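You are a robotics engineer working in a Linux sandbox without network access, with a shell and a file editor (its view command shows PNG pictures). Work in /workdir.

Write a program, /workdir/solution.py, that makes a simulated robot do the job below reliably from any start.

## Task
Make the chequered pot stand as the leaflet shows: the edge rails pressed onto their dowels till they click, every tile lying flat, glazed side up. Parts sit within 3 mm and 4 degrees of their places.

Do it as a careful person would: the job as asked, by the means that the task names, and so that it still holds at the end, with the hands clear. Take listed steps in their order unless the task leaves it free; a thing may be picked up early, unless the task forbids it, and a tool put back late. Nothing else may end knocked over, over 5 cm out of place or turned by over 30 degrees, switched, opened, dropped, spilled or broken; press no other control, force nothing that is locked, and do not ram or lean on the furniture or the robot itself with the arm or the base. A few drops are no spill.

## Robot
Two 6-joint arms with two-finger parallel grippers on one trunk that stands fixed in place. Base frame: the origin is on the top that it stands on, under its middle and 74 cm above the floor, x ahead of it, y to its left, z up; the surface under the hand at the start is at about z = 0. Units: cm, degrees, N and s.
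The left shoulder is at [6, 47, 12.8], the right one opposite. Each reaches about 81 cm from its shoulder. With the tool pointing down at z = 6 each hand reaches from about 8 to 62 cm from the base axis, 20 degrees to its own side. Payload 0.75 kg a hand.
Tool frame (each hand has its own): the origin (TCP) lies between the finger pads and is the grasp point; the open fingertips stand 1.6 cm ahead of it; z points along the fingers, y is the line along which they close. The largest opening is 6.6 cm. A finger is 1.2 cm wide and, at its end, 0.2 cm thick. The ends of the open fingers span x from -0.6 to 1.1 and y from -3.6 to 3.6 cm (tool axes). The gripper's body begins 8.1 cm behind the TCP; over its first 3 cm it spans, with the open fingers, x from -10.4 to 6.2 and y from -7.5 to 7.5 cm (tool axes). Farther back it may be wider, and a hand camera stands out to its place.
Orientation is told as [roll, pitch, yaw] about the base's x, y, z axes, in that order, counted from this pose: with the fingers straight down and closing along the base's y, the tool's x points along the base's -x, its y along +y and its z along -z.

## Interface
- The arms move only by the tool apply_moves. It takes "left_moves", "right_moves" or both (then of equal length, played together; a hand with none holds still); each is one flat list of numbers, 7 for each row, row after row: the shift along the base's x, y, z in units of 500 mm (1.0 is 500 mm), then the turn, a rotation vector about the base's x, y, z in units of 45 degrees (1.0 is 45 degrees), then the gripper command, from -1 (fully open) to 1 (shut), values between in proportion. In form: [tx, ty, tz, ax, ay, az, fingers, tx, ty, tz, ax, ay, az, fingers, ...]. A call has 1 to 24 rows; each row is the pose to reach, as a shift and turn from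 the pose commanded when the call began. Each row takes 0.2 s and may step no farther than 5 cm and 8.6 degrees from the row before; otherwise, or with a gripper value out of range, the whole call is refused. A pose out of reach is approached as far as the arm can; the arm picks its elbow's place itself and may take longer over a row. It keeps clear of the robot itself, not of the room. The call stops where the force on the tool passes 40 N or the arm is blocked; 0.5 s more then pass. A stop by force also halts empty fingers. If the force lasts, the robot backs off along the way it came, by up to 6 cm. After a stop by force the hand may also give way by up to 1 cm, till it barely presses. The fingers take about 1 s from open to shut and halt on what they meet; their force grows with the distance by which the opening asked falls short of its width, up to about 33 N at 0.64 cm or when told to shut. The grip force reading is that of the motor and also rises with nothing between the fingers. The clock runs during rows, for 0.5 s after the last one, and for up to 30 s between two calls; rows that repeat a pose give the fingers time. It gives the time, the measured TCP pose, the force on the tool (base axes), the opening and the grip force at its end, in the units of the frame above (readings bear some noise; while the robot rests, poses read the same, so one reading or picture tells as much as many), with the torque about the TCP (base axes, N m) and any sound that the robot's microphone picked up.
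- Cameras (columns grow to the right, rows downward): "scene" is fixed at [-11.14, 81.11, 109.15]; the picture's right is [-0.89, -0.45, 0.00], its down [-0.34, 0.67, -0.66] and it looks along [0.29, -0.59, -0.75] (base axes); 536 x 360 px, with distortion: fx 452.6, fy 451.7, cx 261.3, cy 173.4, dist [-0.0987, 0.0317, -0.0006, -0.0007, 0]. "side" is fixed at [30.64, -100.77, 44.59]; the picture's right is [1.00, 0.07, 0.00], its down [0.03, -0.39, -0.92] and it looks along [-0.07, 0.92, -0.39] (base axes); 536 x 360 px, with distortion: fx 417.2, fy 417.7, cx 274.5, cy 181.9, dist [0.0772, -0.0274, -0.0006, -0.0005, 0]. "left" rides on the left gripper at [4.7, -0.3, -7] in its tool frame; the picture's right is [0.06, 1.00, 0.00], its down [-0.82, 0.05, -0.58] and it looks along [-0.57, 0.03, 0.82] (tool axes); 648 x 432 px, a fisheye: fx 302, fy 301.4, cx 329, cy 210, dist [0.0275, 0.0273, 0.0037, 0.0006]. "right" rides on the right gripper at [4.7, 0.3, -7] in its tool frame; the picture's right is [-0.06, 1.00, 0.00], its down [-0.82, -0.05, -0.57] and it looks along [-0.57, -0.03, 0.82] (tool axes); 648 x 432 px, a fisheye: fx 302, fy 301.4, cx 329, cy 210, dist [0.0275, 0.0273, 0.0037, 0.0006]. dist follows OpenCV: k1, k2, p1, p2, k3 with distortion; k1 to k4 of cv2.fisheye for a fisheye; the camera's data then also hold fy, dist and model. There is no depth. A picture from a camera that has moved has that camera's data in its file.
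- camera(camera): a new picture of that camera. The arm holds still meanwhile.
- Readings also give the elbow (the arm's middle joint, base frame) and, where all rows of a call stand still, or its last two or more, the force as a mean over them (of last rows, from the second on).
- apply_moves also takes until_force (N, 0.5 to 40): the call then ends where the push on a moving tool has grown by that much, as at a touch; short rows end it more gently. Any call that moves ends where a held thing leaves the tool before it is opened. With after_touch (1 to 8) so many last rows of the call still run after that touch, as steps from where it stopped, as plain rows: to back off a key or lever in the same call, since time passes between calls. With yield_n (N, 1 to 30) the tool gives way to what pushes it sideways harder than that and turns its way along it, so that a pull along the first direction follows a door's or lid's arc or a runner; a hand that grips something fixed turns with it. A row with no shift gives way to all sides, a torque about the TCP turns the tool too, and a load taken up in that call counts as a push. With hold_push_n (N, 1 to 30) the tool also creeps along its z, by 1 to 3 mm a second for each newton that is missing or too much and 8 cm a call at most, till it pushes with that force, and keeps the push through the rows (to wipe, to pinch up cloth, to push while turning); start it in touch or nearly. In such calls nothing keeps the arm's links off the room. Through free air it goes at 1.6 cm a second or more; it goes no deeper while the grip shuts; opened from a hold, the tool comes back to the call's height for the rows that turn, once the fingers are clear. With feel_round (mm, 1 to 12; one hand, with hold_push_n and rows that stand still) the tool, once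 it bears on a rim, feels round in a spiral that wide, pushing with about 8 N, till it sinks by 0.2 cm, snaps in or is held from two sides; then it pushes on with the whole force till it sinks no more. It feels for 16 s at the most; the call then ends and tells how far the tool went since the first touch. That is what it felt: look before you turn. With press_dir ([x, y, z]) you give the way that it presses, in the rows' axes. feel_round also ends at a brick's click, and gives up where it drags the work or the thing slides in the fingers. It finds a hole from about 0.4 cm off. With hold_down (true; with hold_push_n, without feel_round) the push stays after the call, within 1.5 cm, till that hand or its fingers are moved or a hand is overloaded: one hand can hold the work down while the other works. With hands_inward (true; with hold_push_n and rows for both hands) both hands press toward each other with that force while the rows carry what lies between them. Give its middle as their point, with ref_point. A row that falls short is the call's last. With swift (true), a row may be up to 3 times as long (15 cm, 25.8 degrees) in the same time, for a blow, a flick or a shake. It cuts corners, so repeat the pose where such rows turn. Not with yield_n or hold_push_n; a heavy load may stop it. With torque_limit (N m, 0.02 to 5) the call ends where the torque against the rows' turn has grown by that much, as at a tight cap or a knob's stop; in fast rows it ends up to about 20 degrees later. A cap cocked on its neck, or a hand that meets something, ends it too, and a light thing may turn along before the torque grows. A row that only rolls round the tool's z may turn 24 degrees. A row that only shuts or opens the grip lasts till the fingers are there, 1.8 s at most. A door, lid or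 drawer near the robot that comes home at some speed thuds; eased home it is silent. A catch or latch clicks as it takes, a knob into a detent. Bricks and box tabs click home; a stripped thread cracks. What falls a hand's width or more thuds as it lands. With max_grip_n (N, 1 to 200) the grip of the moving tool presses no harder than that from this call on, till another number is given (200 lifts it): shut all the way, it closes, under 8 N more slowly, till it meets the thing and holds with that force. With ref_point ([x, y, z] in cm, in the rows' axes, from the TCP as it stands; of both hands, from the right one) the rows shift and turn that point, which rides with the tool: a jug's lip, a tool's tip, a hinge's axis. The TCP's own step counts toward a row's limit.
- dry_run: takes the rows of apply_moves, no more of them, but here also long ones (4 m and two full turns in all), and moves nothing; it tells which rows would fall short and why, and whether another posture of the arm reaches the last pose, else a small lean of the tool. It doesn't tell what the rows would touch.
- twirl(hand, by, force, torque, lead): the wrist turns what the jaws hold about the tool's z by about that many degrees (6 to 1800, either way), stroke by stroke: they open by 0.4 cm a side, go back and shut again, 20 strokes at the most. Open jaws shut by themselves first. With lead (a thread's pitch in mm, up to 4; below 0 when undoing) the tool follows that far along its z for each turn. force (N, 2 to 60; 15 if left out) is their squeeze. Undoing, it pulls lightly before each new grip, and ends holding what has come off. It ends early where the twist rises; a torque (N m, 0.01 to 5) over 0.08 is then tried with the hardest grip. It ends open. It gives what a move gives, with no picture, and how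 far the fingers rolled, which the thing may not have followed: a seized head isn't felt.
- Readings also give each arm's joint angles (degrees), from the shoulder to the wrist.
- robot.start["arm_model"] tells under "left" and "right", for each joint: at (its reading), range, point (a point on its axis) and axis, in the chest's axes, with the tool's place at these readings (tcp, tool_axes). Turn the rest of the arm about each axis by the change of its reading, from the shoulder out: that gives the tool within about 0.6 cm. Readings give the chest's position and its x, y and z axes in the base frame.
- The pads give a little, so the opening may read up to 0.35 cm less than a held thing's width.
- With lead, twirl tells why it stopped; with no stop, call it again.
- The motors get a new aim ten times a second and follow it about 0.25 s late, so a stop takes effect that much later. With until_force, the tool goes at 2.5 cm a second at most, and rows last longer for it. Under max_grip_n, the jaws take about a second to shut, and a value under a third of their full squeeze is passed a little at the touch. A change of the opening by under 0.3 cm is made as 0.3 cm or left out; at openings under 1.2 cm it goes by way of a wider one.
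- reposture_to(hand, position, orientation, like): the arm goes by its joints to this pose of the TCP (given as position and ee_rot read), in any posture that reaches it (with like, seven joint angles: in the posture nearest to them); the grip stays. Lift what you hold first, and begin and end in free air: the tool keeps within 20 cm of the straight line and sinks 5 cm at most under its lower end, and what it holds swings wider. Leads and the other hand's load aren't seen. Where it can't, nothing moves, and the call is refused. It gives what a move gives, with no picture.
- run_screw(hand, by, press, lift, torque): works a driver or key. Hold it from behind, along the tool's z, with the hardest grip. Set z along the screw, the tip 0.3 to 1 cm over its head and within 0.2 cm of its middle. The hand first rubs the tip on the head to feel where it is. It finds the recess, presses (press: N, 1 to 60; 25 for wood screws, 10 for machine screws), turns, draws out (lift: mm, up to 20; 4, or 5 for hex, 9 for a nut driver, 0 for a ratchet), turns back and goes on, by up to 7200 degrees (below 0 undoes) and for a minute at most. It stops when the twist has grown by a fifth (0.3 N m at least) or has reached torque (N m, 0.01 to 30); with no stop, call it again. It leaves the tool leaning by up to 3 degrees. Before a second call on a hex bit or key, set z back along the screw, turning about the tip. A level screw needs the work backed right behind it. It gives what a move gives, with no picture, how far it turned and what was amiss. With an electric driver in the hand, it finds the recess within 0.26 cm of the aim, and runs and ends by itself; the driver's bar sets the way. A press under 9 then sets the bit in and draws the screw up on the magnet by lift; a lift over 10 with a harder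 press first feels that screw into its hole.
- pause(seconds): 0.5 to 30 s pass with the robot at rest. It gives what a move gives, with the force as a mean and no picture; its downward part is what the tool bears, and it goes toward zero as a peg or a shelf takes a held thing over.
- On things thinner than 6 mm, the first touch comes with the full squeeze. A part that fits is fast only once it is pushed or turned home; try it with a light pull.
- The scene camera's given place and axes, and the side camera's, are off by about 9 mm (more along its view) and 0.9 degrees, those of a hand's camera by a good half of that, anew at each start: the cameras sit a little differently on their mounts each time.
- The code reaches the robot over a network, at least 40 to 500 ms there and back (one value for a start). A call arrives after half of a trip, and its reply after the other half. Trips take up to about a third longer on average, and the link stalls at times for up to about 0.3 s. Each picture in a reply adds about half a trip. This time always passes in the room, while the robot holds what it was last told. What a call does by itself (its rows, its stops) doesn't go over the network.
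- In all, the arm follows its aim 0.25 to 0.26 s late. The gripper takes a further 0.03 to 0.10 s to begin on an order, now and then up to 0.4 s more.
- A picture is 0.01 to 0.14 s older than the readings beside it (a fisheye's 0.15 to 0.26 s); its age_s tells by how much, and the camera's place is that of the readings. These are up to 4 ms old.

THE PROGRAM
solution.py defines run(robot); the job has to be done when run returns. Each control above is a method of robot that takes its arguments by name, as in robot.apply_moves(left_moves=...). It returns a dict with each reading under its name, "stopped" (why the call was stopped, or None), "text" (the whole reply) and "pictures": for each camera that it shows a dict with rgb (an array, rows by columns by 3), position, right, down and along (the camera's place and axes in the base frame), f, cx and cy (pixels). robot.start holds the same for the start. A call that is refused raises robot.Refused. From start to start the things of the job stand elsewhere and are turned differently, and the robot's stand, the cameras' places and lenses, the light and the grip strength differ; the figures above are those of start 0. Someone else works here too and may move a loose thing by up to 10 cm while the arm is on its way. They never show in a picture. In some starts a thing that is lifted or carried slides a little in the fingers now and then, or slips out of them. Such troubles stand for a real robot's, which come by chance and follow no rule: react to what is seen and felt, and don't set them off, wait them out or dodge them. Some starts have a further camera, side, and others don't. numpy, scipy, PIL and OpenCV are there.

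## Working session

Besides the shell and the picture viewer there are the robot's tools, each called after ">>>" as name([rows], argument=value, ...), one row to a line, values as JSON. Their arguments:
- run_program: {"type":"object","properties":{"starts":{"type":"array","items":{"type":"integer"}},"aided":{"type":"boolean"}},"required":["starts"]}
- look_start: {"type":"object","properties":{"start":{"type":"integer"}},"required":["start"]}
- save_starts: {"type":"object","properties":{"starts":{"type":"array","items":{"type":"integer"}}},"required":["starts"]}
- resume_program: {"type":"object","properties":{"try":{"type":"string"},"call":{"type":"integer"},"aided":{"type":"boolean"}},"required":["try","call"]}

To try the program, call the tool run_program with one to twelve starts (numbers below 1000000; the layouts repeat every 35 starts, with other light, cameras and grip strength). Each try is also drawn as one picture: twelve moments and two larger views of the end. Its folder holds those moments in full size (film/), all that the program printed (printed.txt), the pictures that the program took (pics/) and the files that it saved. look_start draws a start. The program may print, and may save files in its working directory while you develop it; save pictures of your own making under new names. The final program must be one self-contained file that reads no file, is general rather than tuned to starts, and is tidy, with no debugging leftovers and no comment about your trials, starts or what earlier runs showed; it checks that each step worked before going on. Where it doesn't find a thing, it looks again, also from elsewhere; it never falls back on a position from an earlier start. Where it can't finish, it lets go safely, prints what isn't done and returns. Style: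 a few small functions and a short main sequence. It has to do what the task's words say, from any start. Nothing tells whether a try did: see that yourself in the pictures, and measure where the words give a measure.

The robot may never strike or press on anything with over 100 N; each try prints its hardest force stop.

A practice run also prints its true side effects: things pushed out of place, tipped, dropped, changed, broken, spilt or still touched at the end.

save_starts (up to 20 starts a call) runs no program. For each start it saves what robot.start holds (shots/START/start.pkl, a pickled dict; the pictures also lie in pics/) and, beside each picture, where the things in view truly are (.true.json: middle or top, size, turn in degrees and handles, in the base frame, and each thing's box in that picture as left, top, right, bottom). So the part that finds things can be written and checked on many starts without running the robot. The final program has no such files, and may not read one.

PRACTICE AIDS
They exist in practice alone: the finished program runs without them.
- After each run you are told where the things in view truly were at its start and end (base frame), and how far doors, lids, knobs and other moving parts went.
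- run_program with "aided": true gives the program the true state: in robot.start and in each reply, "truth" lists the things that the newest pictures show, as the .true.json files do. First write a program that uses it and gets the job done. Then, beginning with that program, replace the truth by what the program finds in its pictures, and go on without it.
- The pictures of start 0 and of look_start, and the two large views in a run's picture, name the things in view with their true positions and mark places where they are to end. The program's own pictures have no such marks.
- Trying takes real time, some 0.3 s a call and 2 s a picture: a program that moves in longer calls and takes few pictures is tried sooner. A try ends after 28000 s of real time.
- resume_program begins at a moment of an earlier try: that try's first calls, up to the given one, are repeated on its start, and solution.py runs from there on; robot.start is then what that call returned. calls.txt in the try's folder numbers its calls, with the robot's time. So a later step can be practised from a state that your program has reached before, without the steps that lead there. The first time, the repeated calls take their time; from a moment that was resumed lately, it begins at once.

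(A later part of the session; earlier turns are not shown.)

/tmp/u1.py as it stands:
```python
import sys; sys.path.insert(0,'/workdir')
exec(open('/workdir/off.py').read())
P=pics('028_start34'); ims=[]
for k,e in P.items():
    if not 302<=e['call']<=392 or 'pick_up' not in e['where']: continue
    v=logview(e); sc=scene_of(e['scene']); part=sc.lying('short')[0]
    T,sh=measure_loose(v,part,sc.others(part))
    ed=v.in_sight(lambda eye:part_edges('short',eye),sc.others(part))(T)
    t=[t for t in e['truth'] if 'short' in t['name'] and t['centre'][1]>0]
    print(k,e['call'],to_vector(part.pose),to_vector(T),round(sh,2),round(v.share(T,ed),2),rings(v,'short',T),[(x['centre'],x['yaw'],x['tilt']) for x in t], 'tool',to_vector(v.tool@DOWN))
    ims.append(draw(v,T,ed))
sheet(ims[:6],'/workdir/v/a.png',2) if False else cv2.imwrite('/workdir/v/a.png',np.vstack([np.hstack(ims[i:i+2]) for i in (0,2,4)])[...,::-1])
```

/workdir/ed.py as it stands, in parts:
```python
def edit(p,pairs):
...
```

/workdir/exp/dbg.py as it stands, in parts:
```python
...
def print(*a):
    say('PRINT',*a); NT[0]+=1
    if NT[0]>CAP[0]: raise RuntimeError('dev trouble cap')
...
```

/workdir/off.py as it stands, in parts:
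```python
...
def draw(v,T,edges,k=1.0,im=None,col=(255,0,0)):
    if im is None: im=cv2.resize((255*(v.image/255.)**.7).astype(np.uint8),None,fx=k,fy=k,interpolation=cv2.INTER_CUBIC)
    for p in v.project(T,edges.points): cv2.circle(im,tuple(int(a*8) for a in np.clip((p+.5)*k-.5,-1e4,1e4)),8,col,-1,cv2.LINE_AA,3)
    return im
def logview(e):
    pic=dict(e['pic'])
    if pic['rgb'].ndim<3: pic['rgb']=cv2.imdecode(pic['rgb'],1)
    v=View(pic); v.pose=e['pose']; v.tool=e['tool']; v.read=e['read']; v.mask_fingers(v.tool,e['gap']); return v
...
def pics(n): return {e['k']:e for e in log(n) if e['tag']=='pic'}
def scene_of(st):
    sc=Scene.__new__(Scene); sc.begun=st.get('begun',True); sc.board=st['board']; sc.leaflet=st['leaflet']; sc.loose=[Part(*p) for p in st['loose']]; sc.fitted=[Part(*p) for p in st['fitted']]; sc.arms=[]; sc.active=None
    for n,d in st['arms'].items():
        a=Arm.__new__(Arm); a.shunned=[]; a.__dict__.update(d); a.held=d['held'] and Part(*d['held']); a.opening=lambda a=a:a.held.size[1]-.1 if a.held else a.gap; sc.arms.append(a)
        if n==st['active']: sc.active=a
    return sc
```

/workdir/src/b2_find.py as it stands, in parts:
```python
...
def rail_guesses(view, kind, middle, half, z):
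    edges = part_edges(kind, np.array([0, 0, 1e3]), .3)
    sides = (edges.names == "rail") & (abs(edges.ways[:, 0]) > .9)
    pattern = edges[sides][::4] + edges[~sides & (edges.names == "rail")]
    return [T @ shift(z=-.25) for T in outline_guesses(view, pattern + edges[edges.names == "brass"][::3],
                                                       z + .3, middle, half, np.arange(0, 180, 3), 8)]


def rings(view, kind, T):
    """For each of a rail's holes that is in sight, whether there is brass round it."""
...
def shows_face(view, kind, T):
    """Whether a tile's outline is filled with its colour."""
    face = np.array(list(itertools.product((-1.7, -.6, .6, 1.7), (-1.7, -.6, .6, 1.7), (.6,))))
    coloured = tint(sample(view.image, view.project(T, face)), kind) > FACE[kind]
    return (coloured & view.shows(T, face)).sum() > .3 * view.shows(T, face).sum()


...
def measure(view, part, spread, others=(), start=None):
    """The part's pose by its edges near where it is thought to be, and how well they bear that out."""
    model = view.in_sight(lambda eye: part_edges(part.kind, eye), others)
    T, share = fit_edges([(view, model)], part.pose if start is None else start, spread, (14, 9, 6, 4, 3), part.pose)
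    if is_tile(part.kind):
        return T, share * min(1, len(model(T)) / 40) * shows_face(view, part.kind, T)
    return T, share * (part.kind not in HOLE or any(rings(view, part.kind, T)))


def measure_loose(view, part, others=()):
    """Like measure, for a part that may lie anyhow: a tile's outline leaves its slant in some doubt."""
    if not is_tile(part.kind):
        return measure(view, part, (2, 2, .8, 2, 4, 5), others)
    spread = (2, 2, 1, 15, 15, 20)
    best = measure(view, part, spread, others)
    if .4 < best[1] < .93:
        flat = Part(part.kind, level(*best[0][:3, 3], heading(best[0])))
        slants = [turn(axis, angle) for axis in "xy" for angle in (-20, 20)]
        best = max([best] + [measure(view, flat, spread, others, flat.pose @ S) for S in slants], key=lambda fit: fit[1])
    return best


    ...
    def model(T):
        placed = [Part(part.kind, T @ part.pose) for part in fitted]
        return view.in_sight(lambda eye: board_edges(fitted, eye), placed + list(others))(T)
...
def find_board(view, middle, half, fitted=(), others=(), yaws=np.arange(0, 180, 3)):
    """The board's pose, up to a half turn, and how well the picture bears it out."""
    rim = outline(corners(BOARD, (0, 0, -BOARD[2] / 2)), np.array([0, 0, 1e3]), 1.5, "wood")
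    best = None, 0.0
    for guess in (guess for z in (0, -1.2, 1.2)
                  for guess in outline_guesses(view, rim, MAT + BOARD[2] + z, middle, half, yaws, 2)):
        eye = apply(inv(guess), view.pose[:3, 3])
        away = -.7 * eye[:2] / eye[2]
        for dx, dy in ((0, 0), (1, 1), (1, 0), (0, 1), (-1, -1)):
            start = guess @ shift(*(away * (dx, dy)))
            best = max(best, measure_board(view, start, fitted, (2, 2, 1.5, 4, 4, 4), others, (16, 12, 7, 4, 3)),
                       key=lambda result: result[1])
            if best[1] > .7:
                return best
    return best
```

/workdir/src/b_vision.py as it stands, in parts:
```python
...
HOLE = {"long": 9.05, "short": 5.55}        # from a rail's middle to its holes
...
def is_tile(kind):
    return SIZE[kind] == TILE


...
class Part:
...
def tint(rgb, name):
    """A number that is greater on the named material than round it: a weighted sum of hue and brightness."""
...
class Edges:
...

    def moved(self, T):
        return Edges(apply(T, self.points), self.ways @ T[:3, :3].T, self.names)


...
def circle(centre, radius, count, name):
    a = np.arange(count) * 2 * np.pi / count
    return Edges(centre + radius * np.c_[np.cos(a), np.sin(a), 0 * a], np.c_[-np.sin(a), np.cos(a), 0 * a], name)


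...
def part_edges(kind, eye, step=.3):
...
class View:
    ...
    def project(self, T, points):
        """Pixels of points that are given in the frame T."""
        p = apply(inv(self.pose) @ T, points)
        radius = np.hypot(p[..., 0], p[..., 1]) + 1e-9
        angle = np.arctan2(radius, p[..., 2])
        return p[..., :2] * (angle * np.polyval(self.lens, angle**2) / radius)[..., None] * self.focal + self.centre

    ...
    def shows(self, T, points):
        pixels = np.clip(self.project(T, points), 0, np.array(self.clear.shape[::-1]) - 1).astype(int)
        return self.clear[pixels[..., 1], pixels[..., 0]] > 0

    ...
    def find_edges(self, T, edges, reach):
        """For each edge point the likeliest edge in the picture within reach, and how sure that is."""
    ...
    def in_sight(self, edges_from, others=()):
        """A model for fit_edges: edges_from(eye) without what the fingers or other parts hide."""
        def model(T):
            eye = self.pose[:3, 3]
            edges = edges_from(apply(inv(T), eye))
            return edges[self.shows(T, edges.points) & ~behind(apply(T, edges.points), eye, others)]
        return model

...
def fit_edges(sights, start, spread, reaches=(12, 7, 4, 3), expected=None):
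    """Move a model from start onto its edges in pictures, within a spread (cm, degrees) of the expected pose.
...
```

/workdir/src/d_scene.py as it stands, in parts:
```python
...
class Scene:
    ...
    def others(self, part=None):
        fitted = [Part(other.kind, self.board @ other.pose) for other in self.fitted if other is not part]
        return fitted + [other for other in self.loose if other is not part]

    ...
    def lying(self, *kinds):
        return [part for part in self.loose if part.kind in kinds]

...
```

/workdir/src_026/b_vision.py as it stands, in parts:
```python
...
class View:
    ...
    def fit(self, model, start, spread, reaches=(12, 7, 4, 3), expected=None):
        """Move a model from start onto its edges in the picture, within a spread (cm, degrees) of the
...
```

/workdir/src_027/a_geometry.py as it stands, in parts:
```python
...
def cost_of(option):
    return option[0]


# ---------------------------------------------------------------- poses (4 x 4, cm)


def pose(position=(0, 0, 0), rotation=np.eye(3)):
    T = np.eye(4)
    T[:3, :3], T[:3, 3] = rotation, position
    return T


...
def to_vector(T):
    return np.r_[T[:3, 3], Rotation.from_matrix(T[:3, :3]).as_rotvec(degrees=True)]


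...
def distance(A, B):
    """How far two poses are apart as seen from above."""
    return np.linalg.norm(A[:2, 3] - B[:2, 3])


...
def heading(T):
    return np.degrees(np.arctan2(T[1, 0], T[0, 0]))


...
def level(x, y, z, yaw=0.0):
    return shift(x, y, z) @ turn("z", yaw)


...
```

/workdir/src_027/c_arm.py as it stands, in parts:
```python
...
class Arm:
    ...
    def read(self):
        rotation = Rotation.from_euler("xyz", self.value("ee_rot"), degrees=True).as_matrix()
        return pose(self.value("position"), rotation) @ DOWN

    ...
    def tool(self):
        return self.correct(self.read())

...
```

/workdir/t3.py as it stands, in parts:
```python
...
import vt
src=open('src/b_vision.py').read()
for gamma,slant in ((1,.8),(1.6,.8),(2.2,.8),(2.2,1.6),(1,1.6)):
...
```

View /workdir/v/a.png

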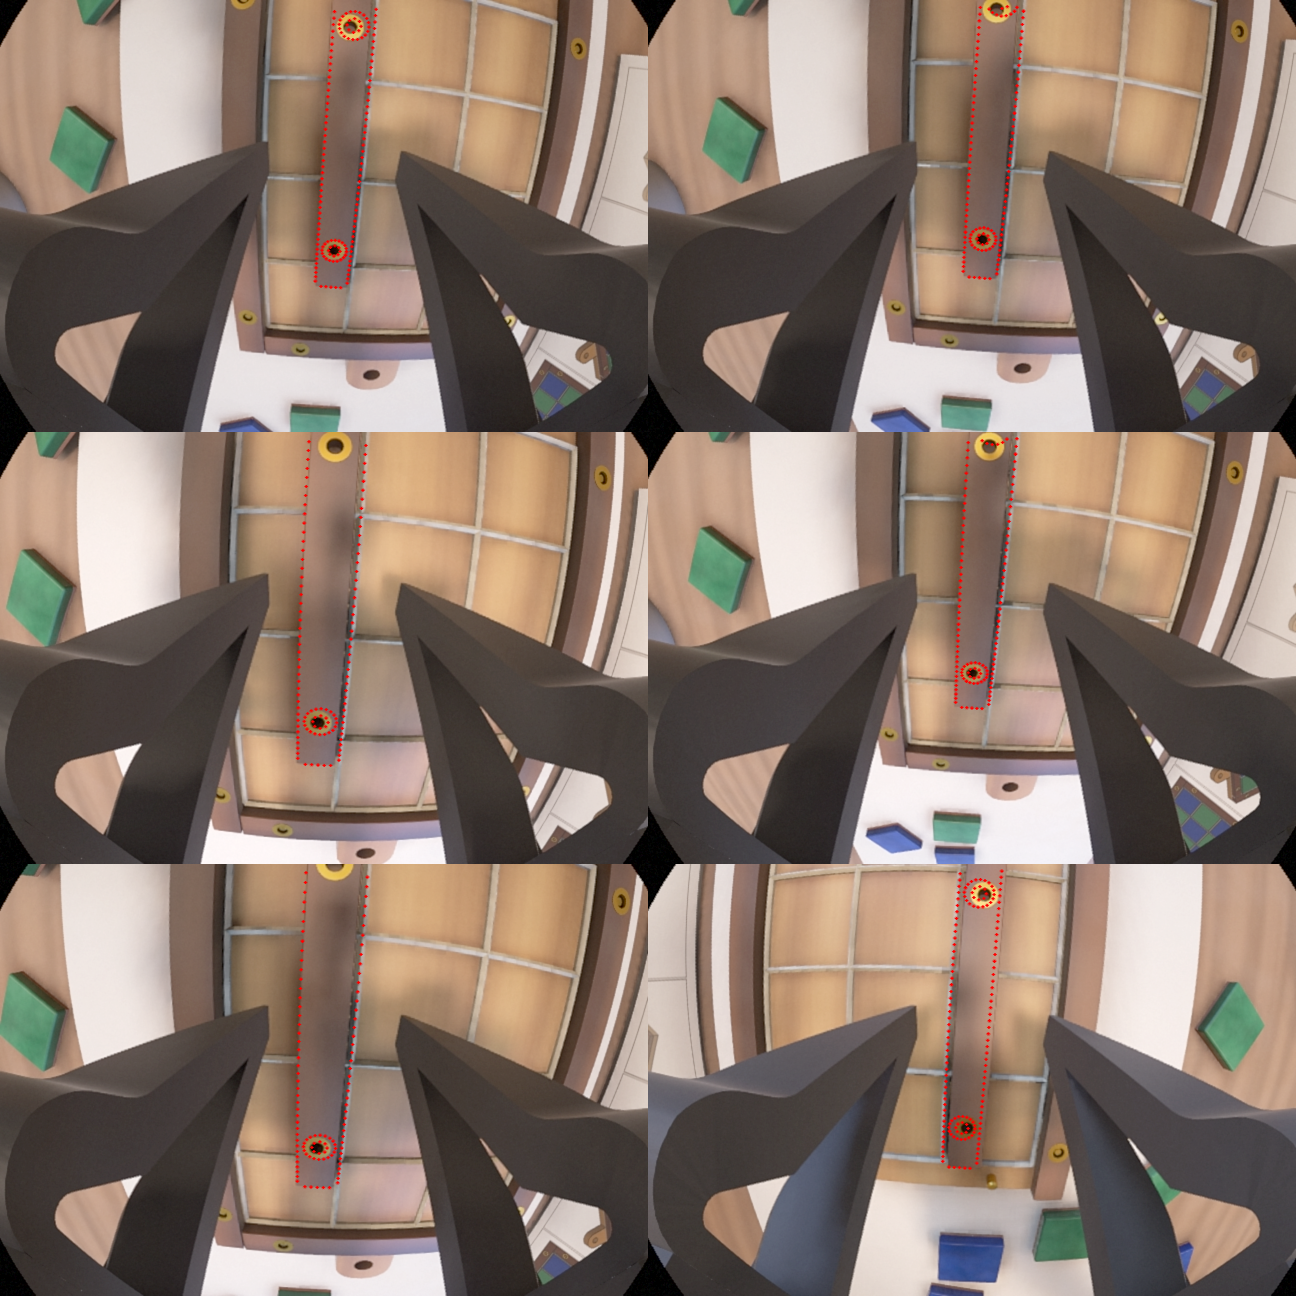

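```bash
cd /workdir; cat > /tmp/u2.py <<'E'
import sys; sys.path.insert(0,'/workdir')
exec(open('/workdir/off.py').read())
P=pics('028_start34'); ims=[]
for k in (79,83,103):
    e=P[k]
    v=logview(e); sc=scene_of(e['scene']); part=sc.lying('short')[0]
    T,sh=measure_loose(v,part,sc.others(part))
    ed=v.in_sight(lambda eye:part_edges('short',eye),sc.others(part))(T)
    found,out,sure=v.find_edges(T,ed,3)
    K=3
    im=cv2.resize((255*(v.image/255.)**.7).astype(np.uint8),None,fx=K,fy=K,interpolation=cv2.INTER_CUBIC)
    t=tint(cv2.GaussianBlur(v.image,(0,0),.8),'rail'); t=np.uint8(np.clip((t-np.median(t[100:200,300:400]))*900+128,0,255)); t=cv2.resize(cv2.cvtColor(t,cv2.COLOR_GRAY2RGB),None,fx=K,fy=K)
    im2=draw(v,T,ed,K,im.copy())
    for p,s in zip(found,sure): cv2.circle(im2,tuple(int(a) for a in (p+.5)*K-.5),2,(0,int(255*s),255-int(255*s)),-1)
    ims+= [x[:300*K,280*K:400*K] for x in (im2,t)]
cv2.imwrite('/workdir/v/a.png',np.hstack(ims)[...,::-1])
E
python3 /tmp/u2.py; cat /tmp/t12.py; cat /tmp/t13.py
```

```text
import sys
src=sys.argv[1]
exec(open('/workdir/off.py').read().replace('/workdir/src/',f'/workdir/{src}/'))
import multiprocessing as mp
cv2.setNumThreads(1)
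def tr(e,T,kind):
    ts=[t for t in e['truth'] or [] if t['name'].startswith(kind)]
    return min(ts,key=lambda t:np.linalg.norm(T[:3,3]-t['centre'])) if ts else None
def work(n):
    out=[]
    for e in pics(n).values():
        w=e['where']; sc=scene_of(e['scene'])
        if sc.board is None: continue
        if w.endswith('survey'):
            v=logview(e)
            for k in HOLE:
                for p in find_parts(v,k,v.pose[:2,3],32):
                    if sum(rings(v,k,p.pose))==2: t=tr(e,p.pose,k); out.append(('survey',n,e['k'],k,p.pose,t and p.pose[:3,3]-t['centre']))
        elif e['held'] and e['held'][0] in HOLE:
            v=logview(e); part=Part(e['held'][0],v.tool@e['held'][1])
            first=w.endswith('pick_up'); give=np.array((0,.15,0,4,0,4) if first else (0,.004,0,.7,0,.7))
            T,sh=measure(v,part,give+(.6,0,.5,0,6,0)); out.append(('held',n,e['k'],part.kind,T,sh))
        elif w.endswith('back_off') and len(sc.fitted)<4:
            v=logview(e); sc.active.held=None
            pl=min([p for p in leaflet_places() if p.kind in HOLE],key=lambda p:distance(sc.board@p.pose,v.tool))
            b=see_board(sc,sc.active,v,[Part(pl.kind,sc.board@pl.pose)])
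            if b is not None:
                part=Part(pl.kind,b@pl.pose); T,sh=measure(v,part,(.5,.5,.3,1,3,2),sc.others(pl)); out.append(('inspect',n,e['k'],pl.kind,inv(part.pose)@T,sh))
        elif w.endswith('pick_up') and len(sc.fitted)<4 and not e['held']:
            v=logview(e); part=min([p for p in sc.loose if p.kind in HOLE],key=lambda p:distance(p.pose,v.tool))
            T,sh=measure_loose(v,part,sc.others(part)); out.append(('pick',n,e['k'],part.kind,T,sh))
        elif w.endswith('line_up') and len(sc.fitted)>=4 and e['k']%3==0:
            v=logview(e); T,sh=measure_board(v,sc.board,sc.fitted,(1,1,.3,.8,.8,2),in_fingers(sc.active,v)+sc.loose); out.append(('board',n,e['k'],'',T,sh))
    return out
N=sorted(p.split('/')[-1] for p in glob.glob('/workdir/runs/026_*'))
with mp.Pool(2) as p: pickle.dump(sum(p.map(work,N,1),[]),open(f'/tmp/cmp_{src}.pkl','wb'))
exec(open('/workdir/off.py').read())
A,B=(pickle.load(open(f'/tmp/cmp_{s}.pkl','rb')) for s in ('src_027','src'))
for X in (A,B):
    d=[r[5] for r in X if r[0]=='survey' and r[5] is not None]; ok=[x for x in d if np.hypot(*x[:2])<2]
    print('survey',len(d),len(ok),np.std(ok,0),len({(r[1],r[2],r[3],round((r[4][0,3]-r[5][0]))) for r in X if r[0]=='survey' and r[5] is not None and np.hypot(*r[5][:2])<2}))
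for tag in ('held','inspect','pick','board'):
    a={r[1:3]:r for r in A if r[0]==tag}; b={r[1:3]:r for r in B if r[0]==tag}; ks=[k for k in a if k in b]
    d=np.array([to_vector(inv(a[k][4])@b[k][4]) for k in ks]); sa,sb=(np.array([x[k][5] for k in ks]) for x in (a,b))
    print(tag,len(a),len(b),'diff med',np.median(abs(d),0).round(3),'95%',np.percentile(abs(d),95,0),'share',np.percentile(sa,(0,5,25,50)),np.percentile(sb,(0,5,25,50)))
    if tag=='inspect':
        for x in (a,b):
            o=np.array([to_vector(x[k][4]) for k in ks]); print('   ',np.median(o,0),np.percentile(abs(o-np.median(o,0)),(50,90),0))
```

View /workdir/v/a.png

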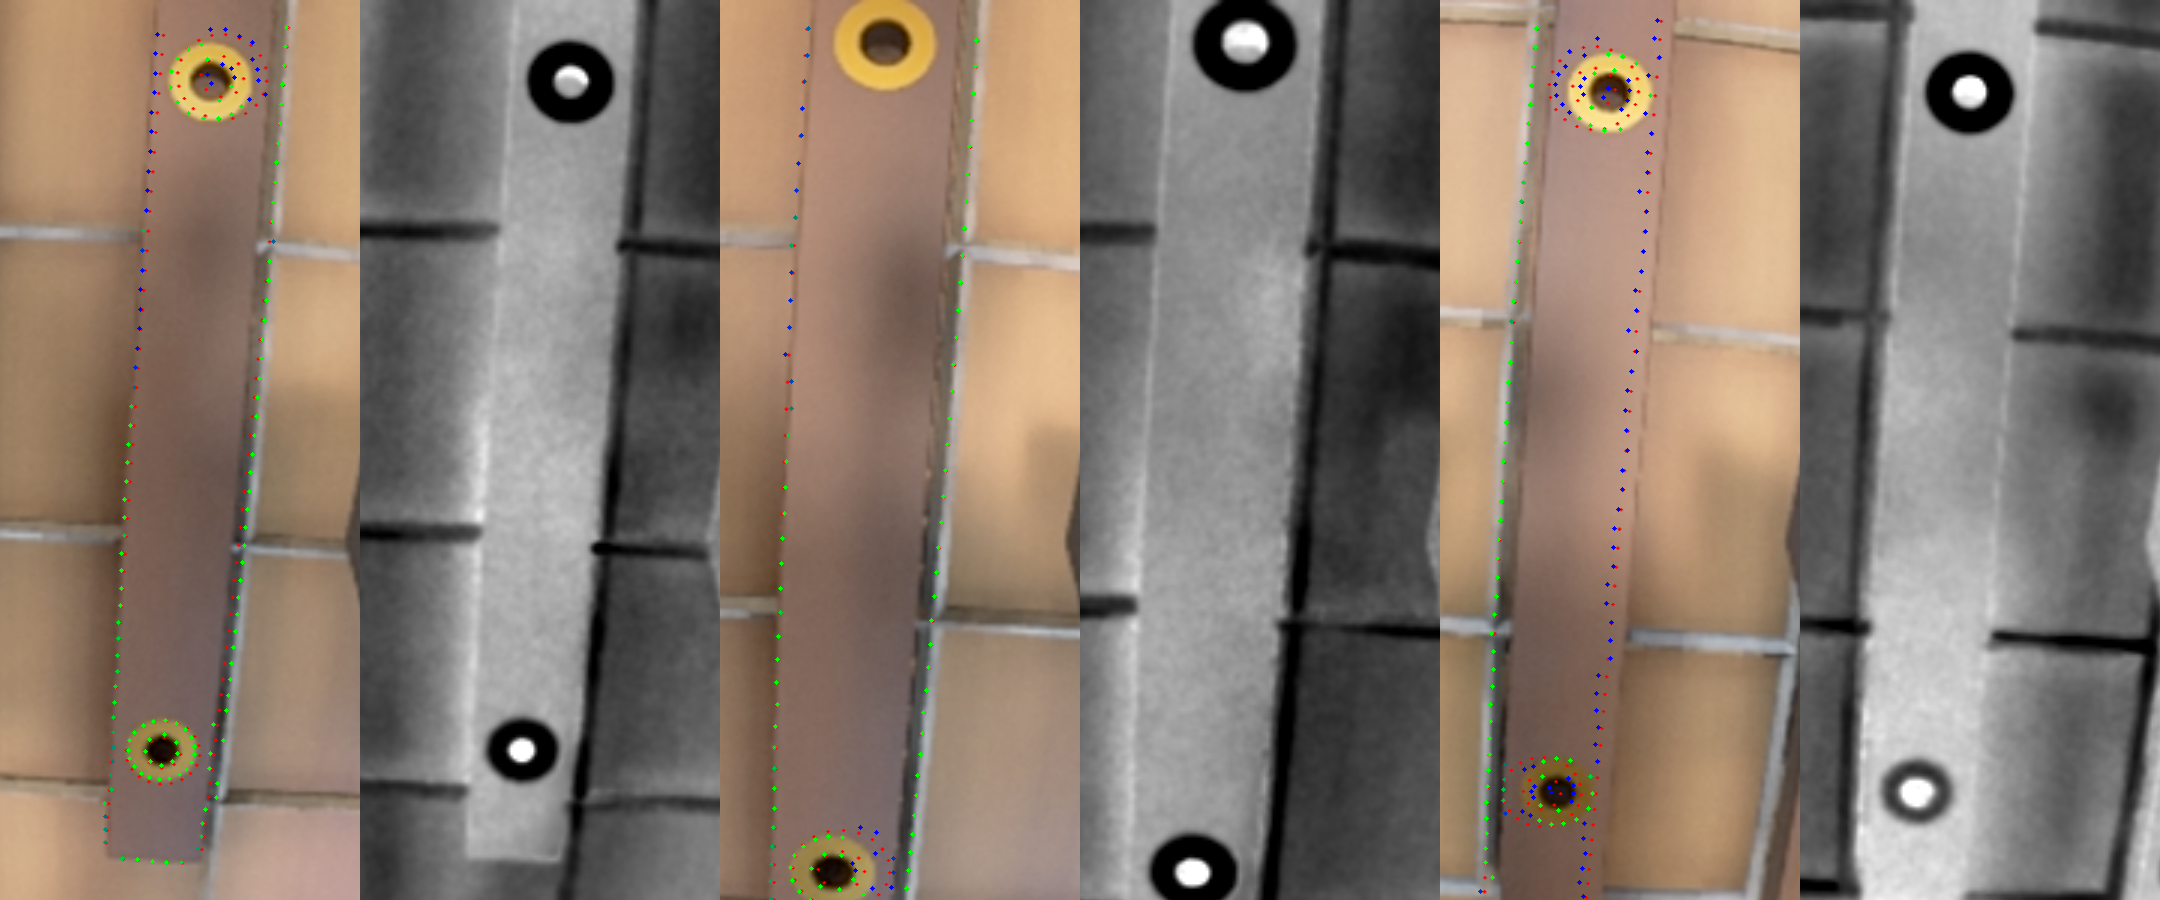

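```bash
cd /workdir; cp -r src src_028; cat > /tmp/e.py <<'E'
import sys; sys.path.insert(0,'/workdir')
from ed import edit
edit('b2_find.py',[('''    T, share = fit_edges([(view, model)], part.pose if start is None else start, spread, (14, 9, 6, 4, 3), part.pose)
    if is_tile(part.kind):
        return T, share * min(1, len(model(T)) / 40) * shows_face(view, part.kind, T)
    return T, share * (part.kind not in HOLE or any(rings(view, part.kind, T)))
''','''    start = part.pose if start is None else start
    T, share = fit_edges([(view, model)], start, spread, (14, 9, 6, 4, 3), part.pose)
    if is_tile(part.kind):
        return T, share * min(1, len(model(T)) / 40) * shows_face(view, part.kind, T)
    if part.kind in HOLE and share < .9:        # a rib beside the rail may have drawn its outline off, but not its rings
        start = fit_edges([(view, lambda T: model(T).named("brass"))], start, spread, (14, 9, 4), part.pose)[0]
        T, share = max((T, share), fit_edges([(view, model)], start, spread, (3, 3, 3), part.pose), key=share_of)
    return T, share * (part.kind not in HOLE or any(rings(view, part.kind, T)))
'''),('pattern + edges[edges.names == "brass"][::3]','pattern + edges.named("brass")[::3]'),('edges[~sides & (edges.names == "rail")]','edges[~sides].named("rail")'),
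('key=lambda fit: fit[1]','key=share_of'),('key=lambda result: result[1]','key=share_of')])
edit('b_vision.py',[('''    def moved(self, T):''','''    def named(self, name):
        return self[self.names == name]

    def moved(self, T):''')])
edit('a_geometry.py',[('''    return option[0]
''','''    return option[0]


def share_of(fit):
    return fit[1]
''')])
E
python3 /tmp/e.py; sed -i 's/key=lambda fit: fit\[1\]/key=share_of/' src/*.py; grep -n share_of src/*.py; python3 /tmp/u1.py
```

```text
src/a_geometry.py:13:def share_of(fit):
src/b2_find.py:110:        T, share = max((T, share), fit_edges([(view, model)], start, spread, (3, 3, 3), part.pose), key=share_of)
src/b2_find.py:123:        best = max([best] + [measure(view, flat, spread, others, flat.pose @ S) for S in slants], key=share_of)
src/b2_find.py:154:                       key=share_of)
src/d_scene.py:215:        seen, share = max([(seen, share)] + fits, key=share_of)
src/e_pick.py:104:        seen, share = max([(seen, share)] + [fit for fit in fits if distance(fit[0], part.pose) < 2.5], key=share_of)
src/e_pick.py:145:        seen, share = max([(seen, share + .05)] + slid, key=share_of)
79 306 [ 33.18   7.2    3.85  -0.    -0.   -90.38] [ 33.22   7.18   3.56  -2.25  -2.14 -90.58] 0.85 0.85 [np.True_, np.True_] [([33.2, 7.2, 3.8], -1.0, 0)] tool [ 32.84   6.72  11.26  10.16  12.41 -90.1 ]
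82 316 [33.3   7.12  3.86  0.08  1.21 89.53] [33.24  7.13  3.69 -0.51  1.71 89.15] 0.79 0.79 [np.True_, np.True_] [([33.2, 7.2, 3.8], -1.0, 0)] tool [ 33.16   6.2   10.98   7.14  12.74 -91.  ]
83 319 [33.36  7.71  5.22  3.01 -2.85 89.6 ] [33.31  7.64  4.95  3.01 -2.7  89.74] 0.75 0.75 [np.True_] [([33.2, 7.2, 3.8], -1.0, 0)] tool [ 33.46   6.71   8.16  13.55  14.3  -89.56]
98 358 [33.33  7.53  3.74  0.11  0.05 89.68] [33.22  7.15  3.52 -2.16  2.27 89.31] 0.78 0.78 [np.True_, np.True_] [([33.2, 7.2, 3.8], -1.0, 0)] tool [ 33.28   7.12  10.95   5.32   7.1  -89.92]
99 361 [33.33  7.6   4.89  2.78 -2.75 89.65] [33.33  7.66  4.76  2.37 -2.15 89.66] 0.73 0.73 [np.True_] [([33.2, 7.2, 3.8], -1.0, 0)] tool [ 33.49   6.88   7.76   8.93   9.16 -89.98]
103 374 [33.17  7.07  3.98 -1.21  0.42 89.8 ] [33.12  7.31  3.79 -3.49  2.66 89.68] 0.58 0.58 [np.True_, np.True_] [([33.2, 7.2, 3.8], -1.0, 0)] tool [ 33.01   7.83  10.57 -15.13  15.32  89.52]
107 383 [33.16  7.09  3.96 -0.99  0.27 89.78] [33.13  7.29  3.77 -3.17  2.41 89.75] 0.58 0.58 [np.True_, np.True_] [([33.2, 7.2, 3.8], -1.0, 0)] tool [ 33.06   8.1   10.31 -14.56  15.    89.63]
111 392 [33.15  7.11  3.96 -0.91  0.56 89.65] [33.07  7.2   3.73 -0.33 -0.22 89.4 ] 0.66 0.66 [np.True_, np.True_] [([33.2, 7.2, 3.8], -1.0, 0)] tool [ 33.08   7.77  10.48 -14.81  15.67  89.52]
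```

```bash
cd /workdir; grep -n "2, 2, .8" src_026/*.py src_023/*.py; cat > /tmp/u2.py <<'E'
import sys; sys.path.insert(0,'/workdir')
exec(open('/workdir/off.py').read())
P=pics('028_start34'); ims=[]
for k in (79,98,103,111):
    e=P[k]
    v=logview(e); sc=scene_of(e['scene']); part=sc.lying('short')[0]
    part=Part('short',level(*part.pose[:3,3],heading(part.pose)))
    T,sh=measure(v,part,(2,2,.8,.7,.7,5),sc.others(part))
    ed=v.in_sight(lambda eye:part_edges('short',eye),sc.others(part))(T)
    print(k,to_vector(T),sh,[round(v.share(T,ed.named(n)),2) for n in ('rail','brass','dark')])
    found,out,sure=v.find_edges(T,ed,3)
    K=3
    im=cv2.resize((255*(v.image/255.)**.7).astype(np.uint8),None,fx=K,fy=K,interpolation=cv2.INTER_CUBIC)
    im2=draw(v,T,ed,K,im.copy())
    for p,s in zip(found,sure): cv2.circle(im2,tuple(int(a) for a in (p+.5)*K-.5),2,(0,int(255*s),255-int(255*s)),-1)
    ims+= [x[:320*K,280*K:400*K] for x in (im2,)]
cv2.imwrite('/workdir/v/a.png',np.hstack(ims)[...,::-1])
E
python3 /tmp/u2.py
```

```text
src_026/b2_find.py:99:        return measure(view, part, (2, 2, .8, 2, 2, 5), others)
src_023/b2_find.py:88:        return measure(view, part, (2, 2, .8, 2, 2, 5), others)
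79 [ 33.26   7.07   3.65  -0.02  -0.   -90.43] 0.6860513091087341 [0.65, 0.6, 1.0]
98 [33.23  7.1   3.73 -0.15  0.16 89.18] 0.8293784856796265 [0.87, 0.62, 1.0]
103 [33.11  7.4   3.29 -0.08  0.07 89.58] 0.921357274055481 [0.0, 0.0, 0.0]Traceback (most recent call last):
  File "/tmp/u2.py", line 11, in <module>
    found,out,sure=v.find_edges(T,ed,3)
                   ~~~~~~~~~~~~^^^^^^^^
  File "<string>", line 216, in find_edges
  File "<string>", line 160, in sample
ValueError: cannot reshape array of size 0 into shape (0,newaxis,2)
```

View /workdir/v/a.png

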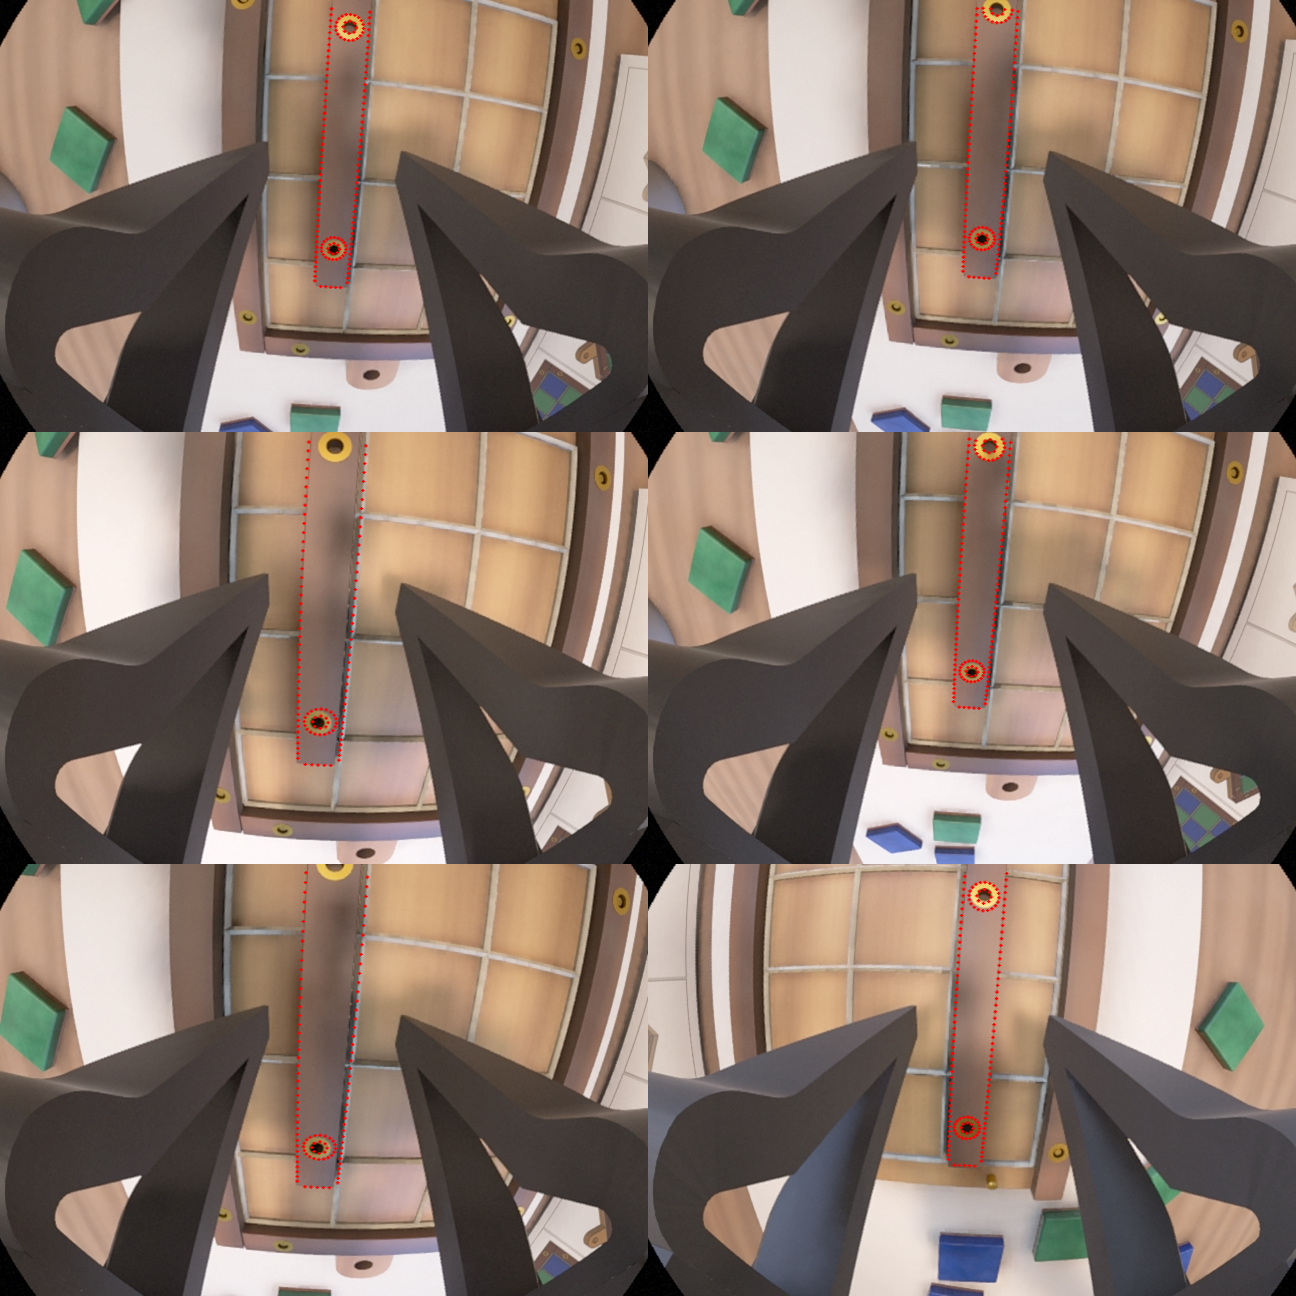

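```bash
cd /workdir; sed -i "s/    part=Part('short',level(\*part.pose\[:3,3\],heading(part.pose)))/    part.pose=level(*part.pose[:3,3],heading(part.pose))/" /tmp/u2.py; python3 /tmp/u2.py
```

```text
79 [ 33.21   7.08   3.65  -0.05  -0.03 -90.33] 0.8058813810348511 [0.86, 0.6, 1.0]
98 [33.23  7.1   3.73 -0.16  0.16 89.16] 0.7935489416122437 [0.82, 0.59, 1.0]
103 [33.07  7.17  3.75 -0.   -0.02 89.4 ] 0.6516394019126892 [0.54, 0.8, 1.0]
111 [33.06  7.19  3.74  0.04 -0.06 89.4 ] 0.6519277691841125 [0.56, 0.75, 1.0]
```

View /workdir/v/a.png

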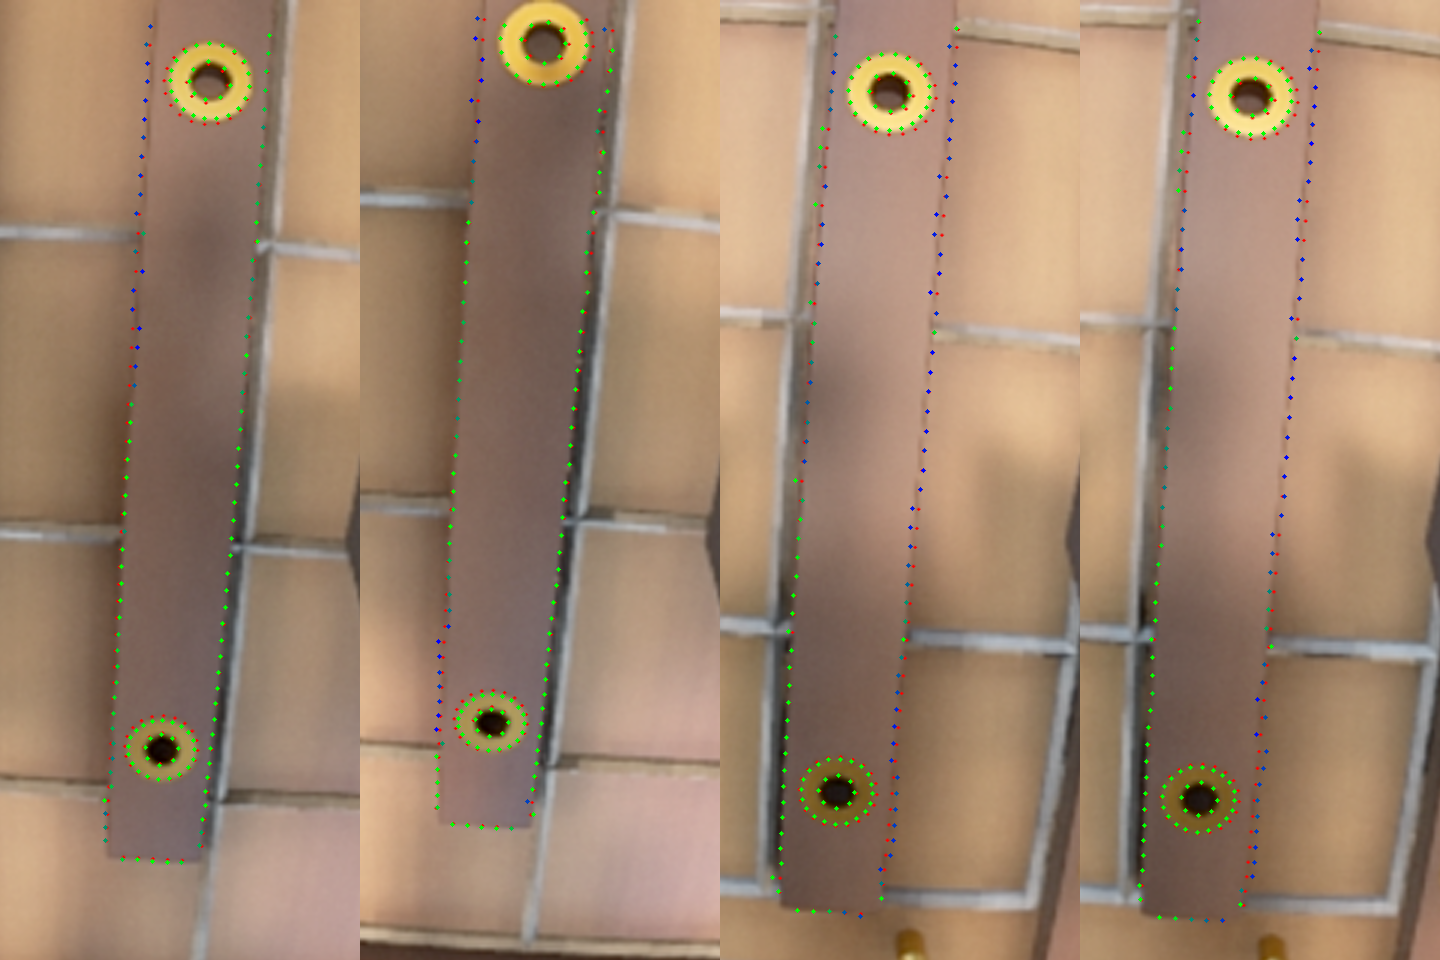

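```bash
cd /workdir; cat > /tmp/u3.py <<'E'
import sys
exec(open('/workdir/off.py').read())
import multiprocessing as mp
cv2.setNumThreads(1)
def work(n):
    out=[]
    for e in pics(n).values():
        w=e['where']; sc=scene_of(e['scene'])
        if sc.board is None: continue
        if e['held'] and e['held'][0] in HOLE:
            v=logview(e); part=Part(e['held'][0],v.tool@e['held'][1]); tag='held'
            T,sh=measure(v,part,(.6,.15,.5,4,6,4))
        elif w.endswith('pick_up') and len(sc.fitted)<4 and not e['held']:
            v=logview(e); part=min([p for p in sc.loose if p.kind in HOLE],key=lambda p:distance(p.pose,v.tool)); tag='pick'
            T,sh=measure_loose(v,part,sc.others(part))
        else: continue
        if sh<.7: continue
        for x in (-1,1):
            c=np.array([x*HOLE[part.kind],0,.55]); r=[]
            for name,rad in (('brass',.65),('dark',.31)):
                ed=circle(c,rad,20,name)
                if not v.shows(T,ed.points).all(): break
                f,o,s=v.find_edges(T,ed,3); p=v.project(T,ed.points); p2=v.project(T,c+(ed.points-c)*(1+.01/rad))
                px=((p2-p)*o).sum(1)/.01; d=((f-p)*o).sum(1)/px
                r+=[rad+np.average(d,weights=s+1e-6)]
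            else: out.append((tag,n,abs(px).mean(),*r))
    return out
N=sorted(p.split('/')[-1] for p in glob.glob('/workdir/runs/026_*'))
with mp.Pool(2) as p: R=sum(p.map(work,N,1),[])
for lo,hi in ((0,14),(14,18),(18,22),(22,27),(27,60)):
    a=np.array([r[2:] for r in R if lo<=r[2]<hi]); print(lo,hi,len(a),np.median(a,0).round(3).tolist(),a.std(0).round(3).tolist())
E
time python3 /tmp/u3.py
```

```text
0 14 0 nan nan
14 18 47 [16.998, 0.598, 0.291] [0.652, 0.007, 0.006]
18 22 110 [20.26, 0.603, 0.304] [1.052, 0.007, 0.009]
22 27 121 [23.796, 0.609, 0.308] [1.115, 0.006, 0.012]
27 60 22 [28.143, 0.613, 0.293] [1.825, 0.007, 0.025]
numpy/_core/fromnumeric.py:3860: RuntimeWarning: Mean of empty slice.
  return _methods._mean(a, axis=axis, dtype=dtype,
numpy/_core/_methods.py:144: RuntimeWarning: invalid value encountered in scalar divide
  ret = ret.dtype.type(ret / rcount)
numpy/_core/_methods.py:222: RuntimeWarning: Degrees of freedom <= 0 for slice
  ret = _var(a, axis=axis, dtype=dtype, out=out, ddof=ddof,
numpy/_core/_methods.py:180: RuntimeWarning: invalid value encountered in divide
  arrmean = um.true_divide(arrmean, div, out=arrmean,
numpy/_core/_methods.py:214: RuntimeWarning: invalid value encountered in scalar divide
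  ret = ret.dtype.type(ret / rcount)

real	0m5.967s
user	0m10.141s
sys	0m0.503s
```

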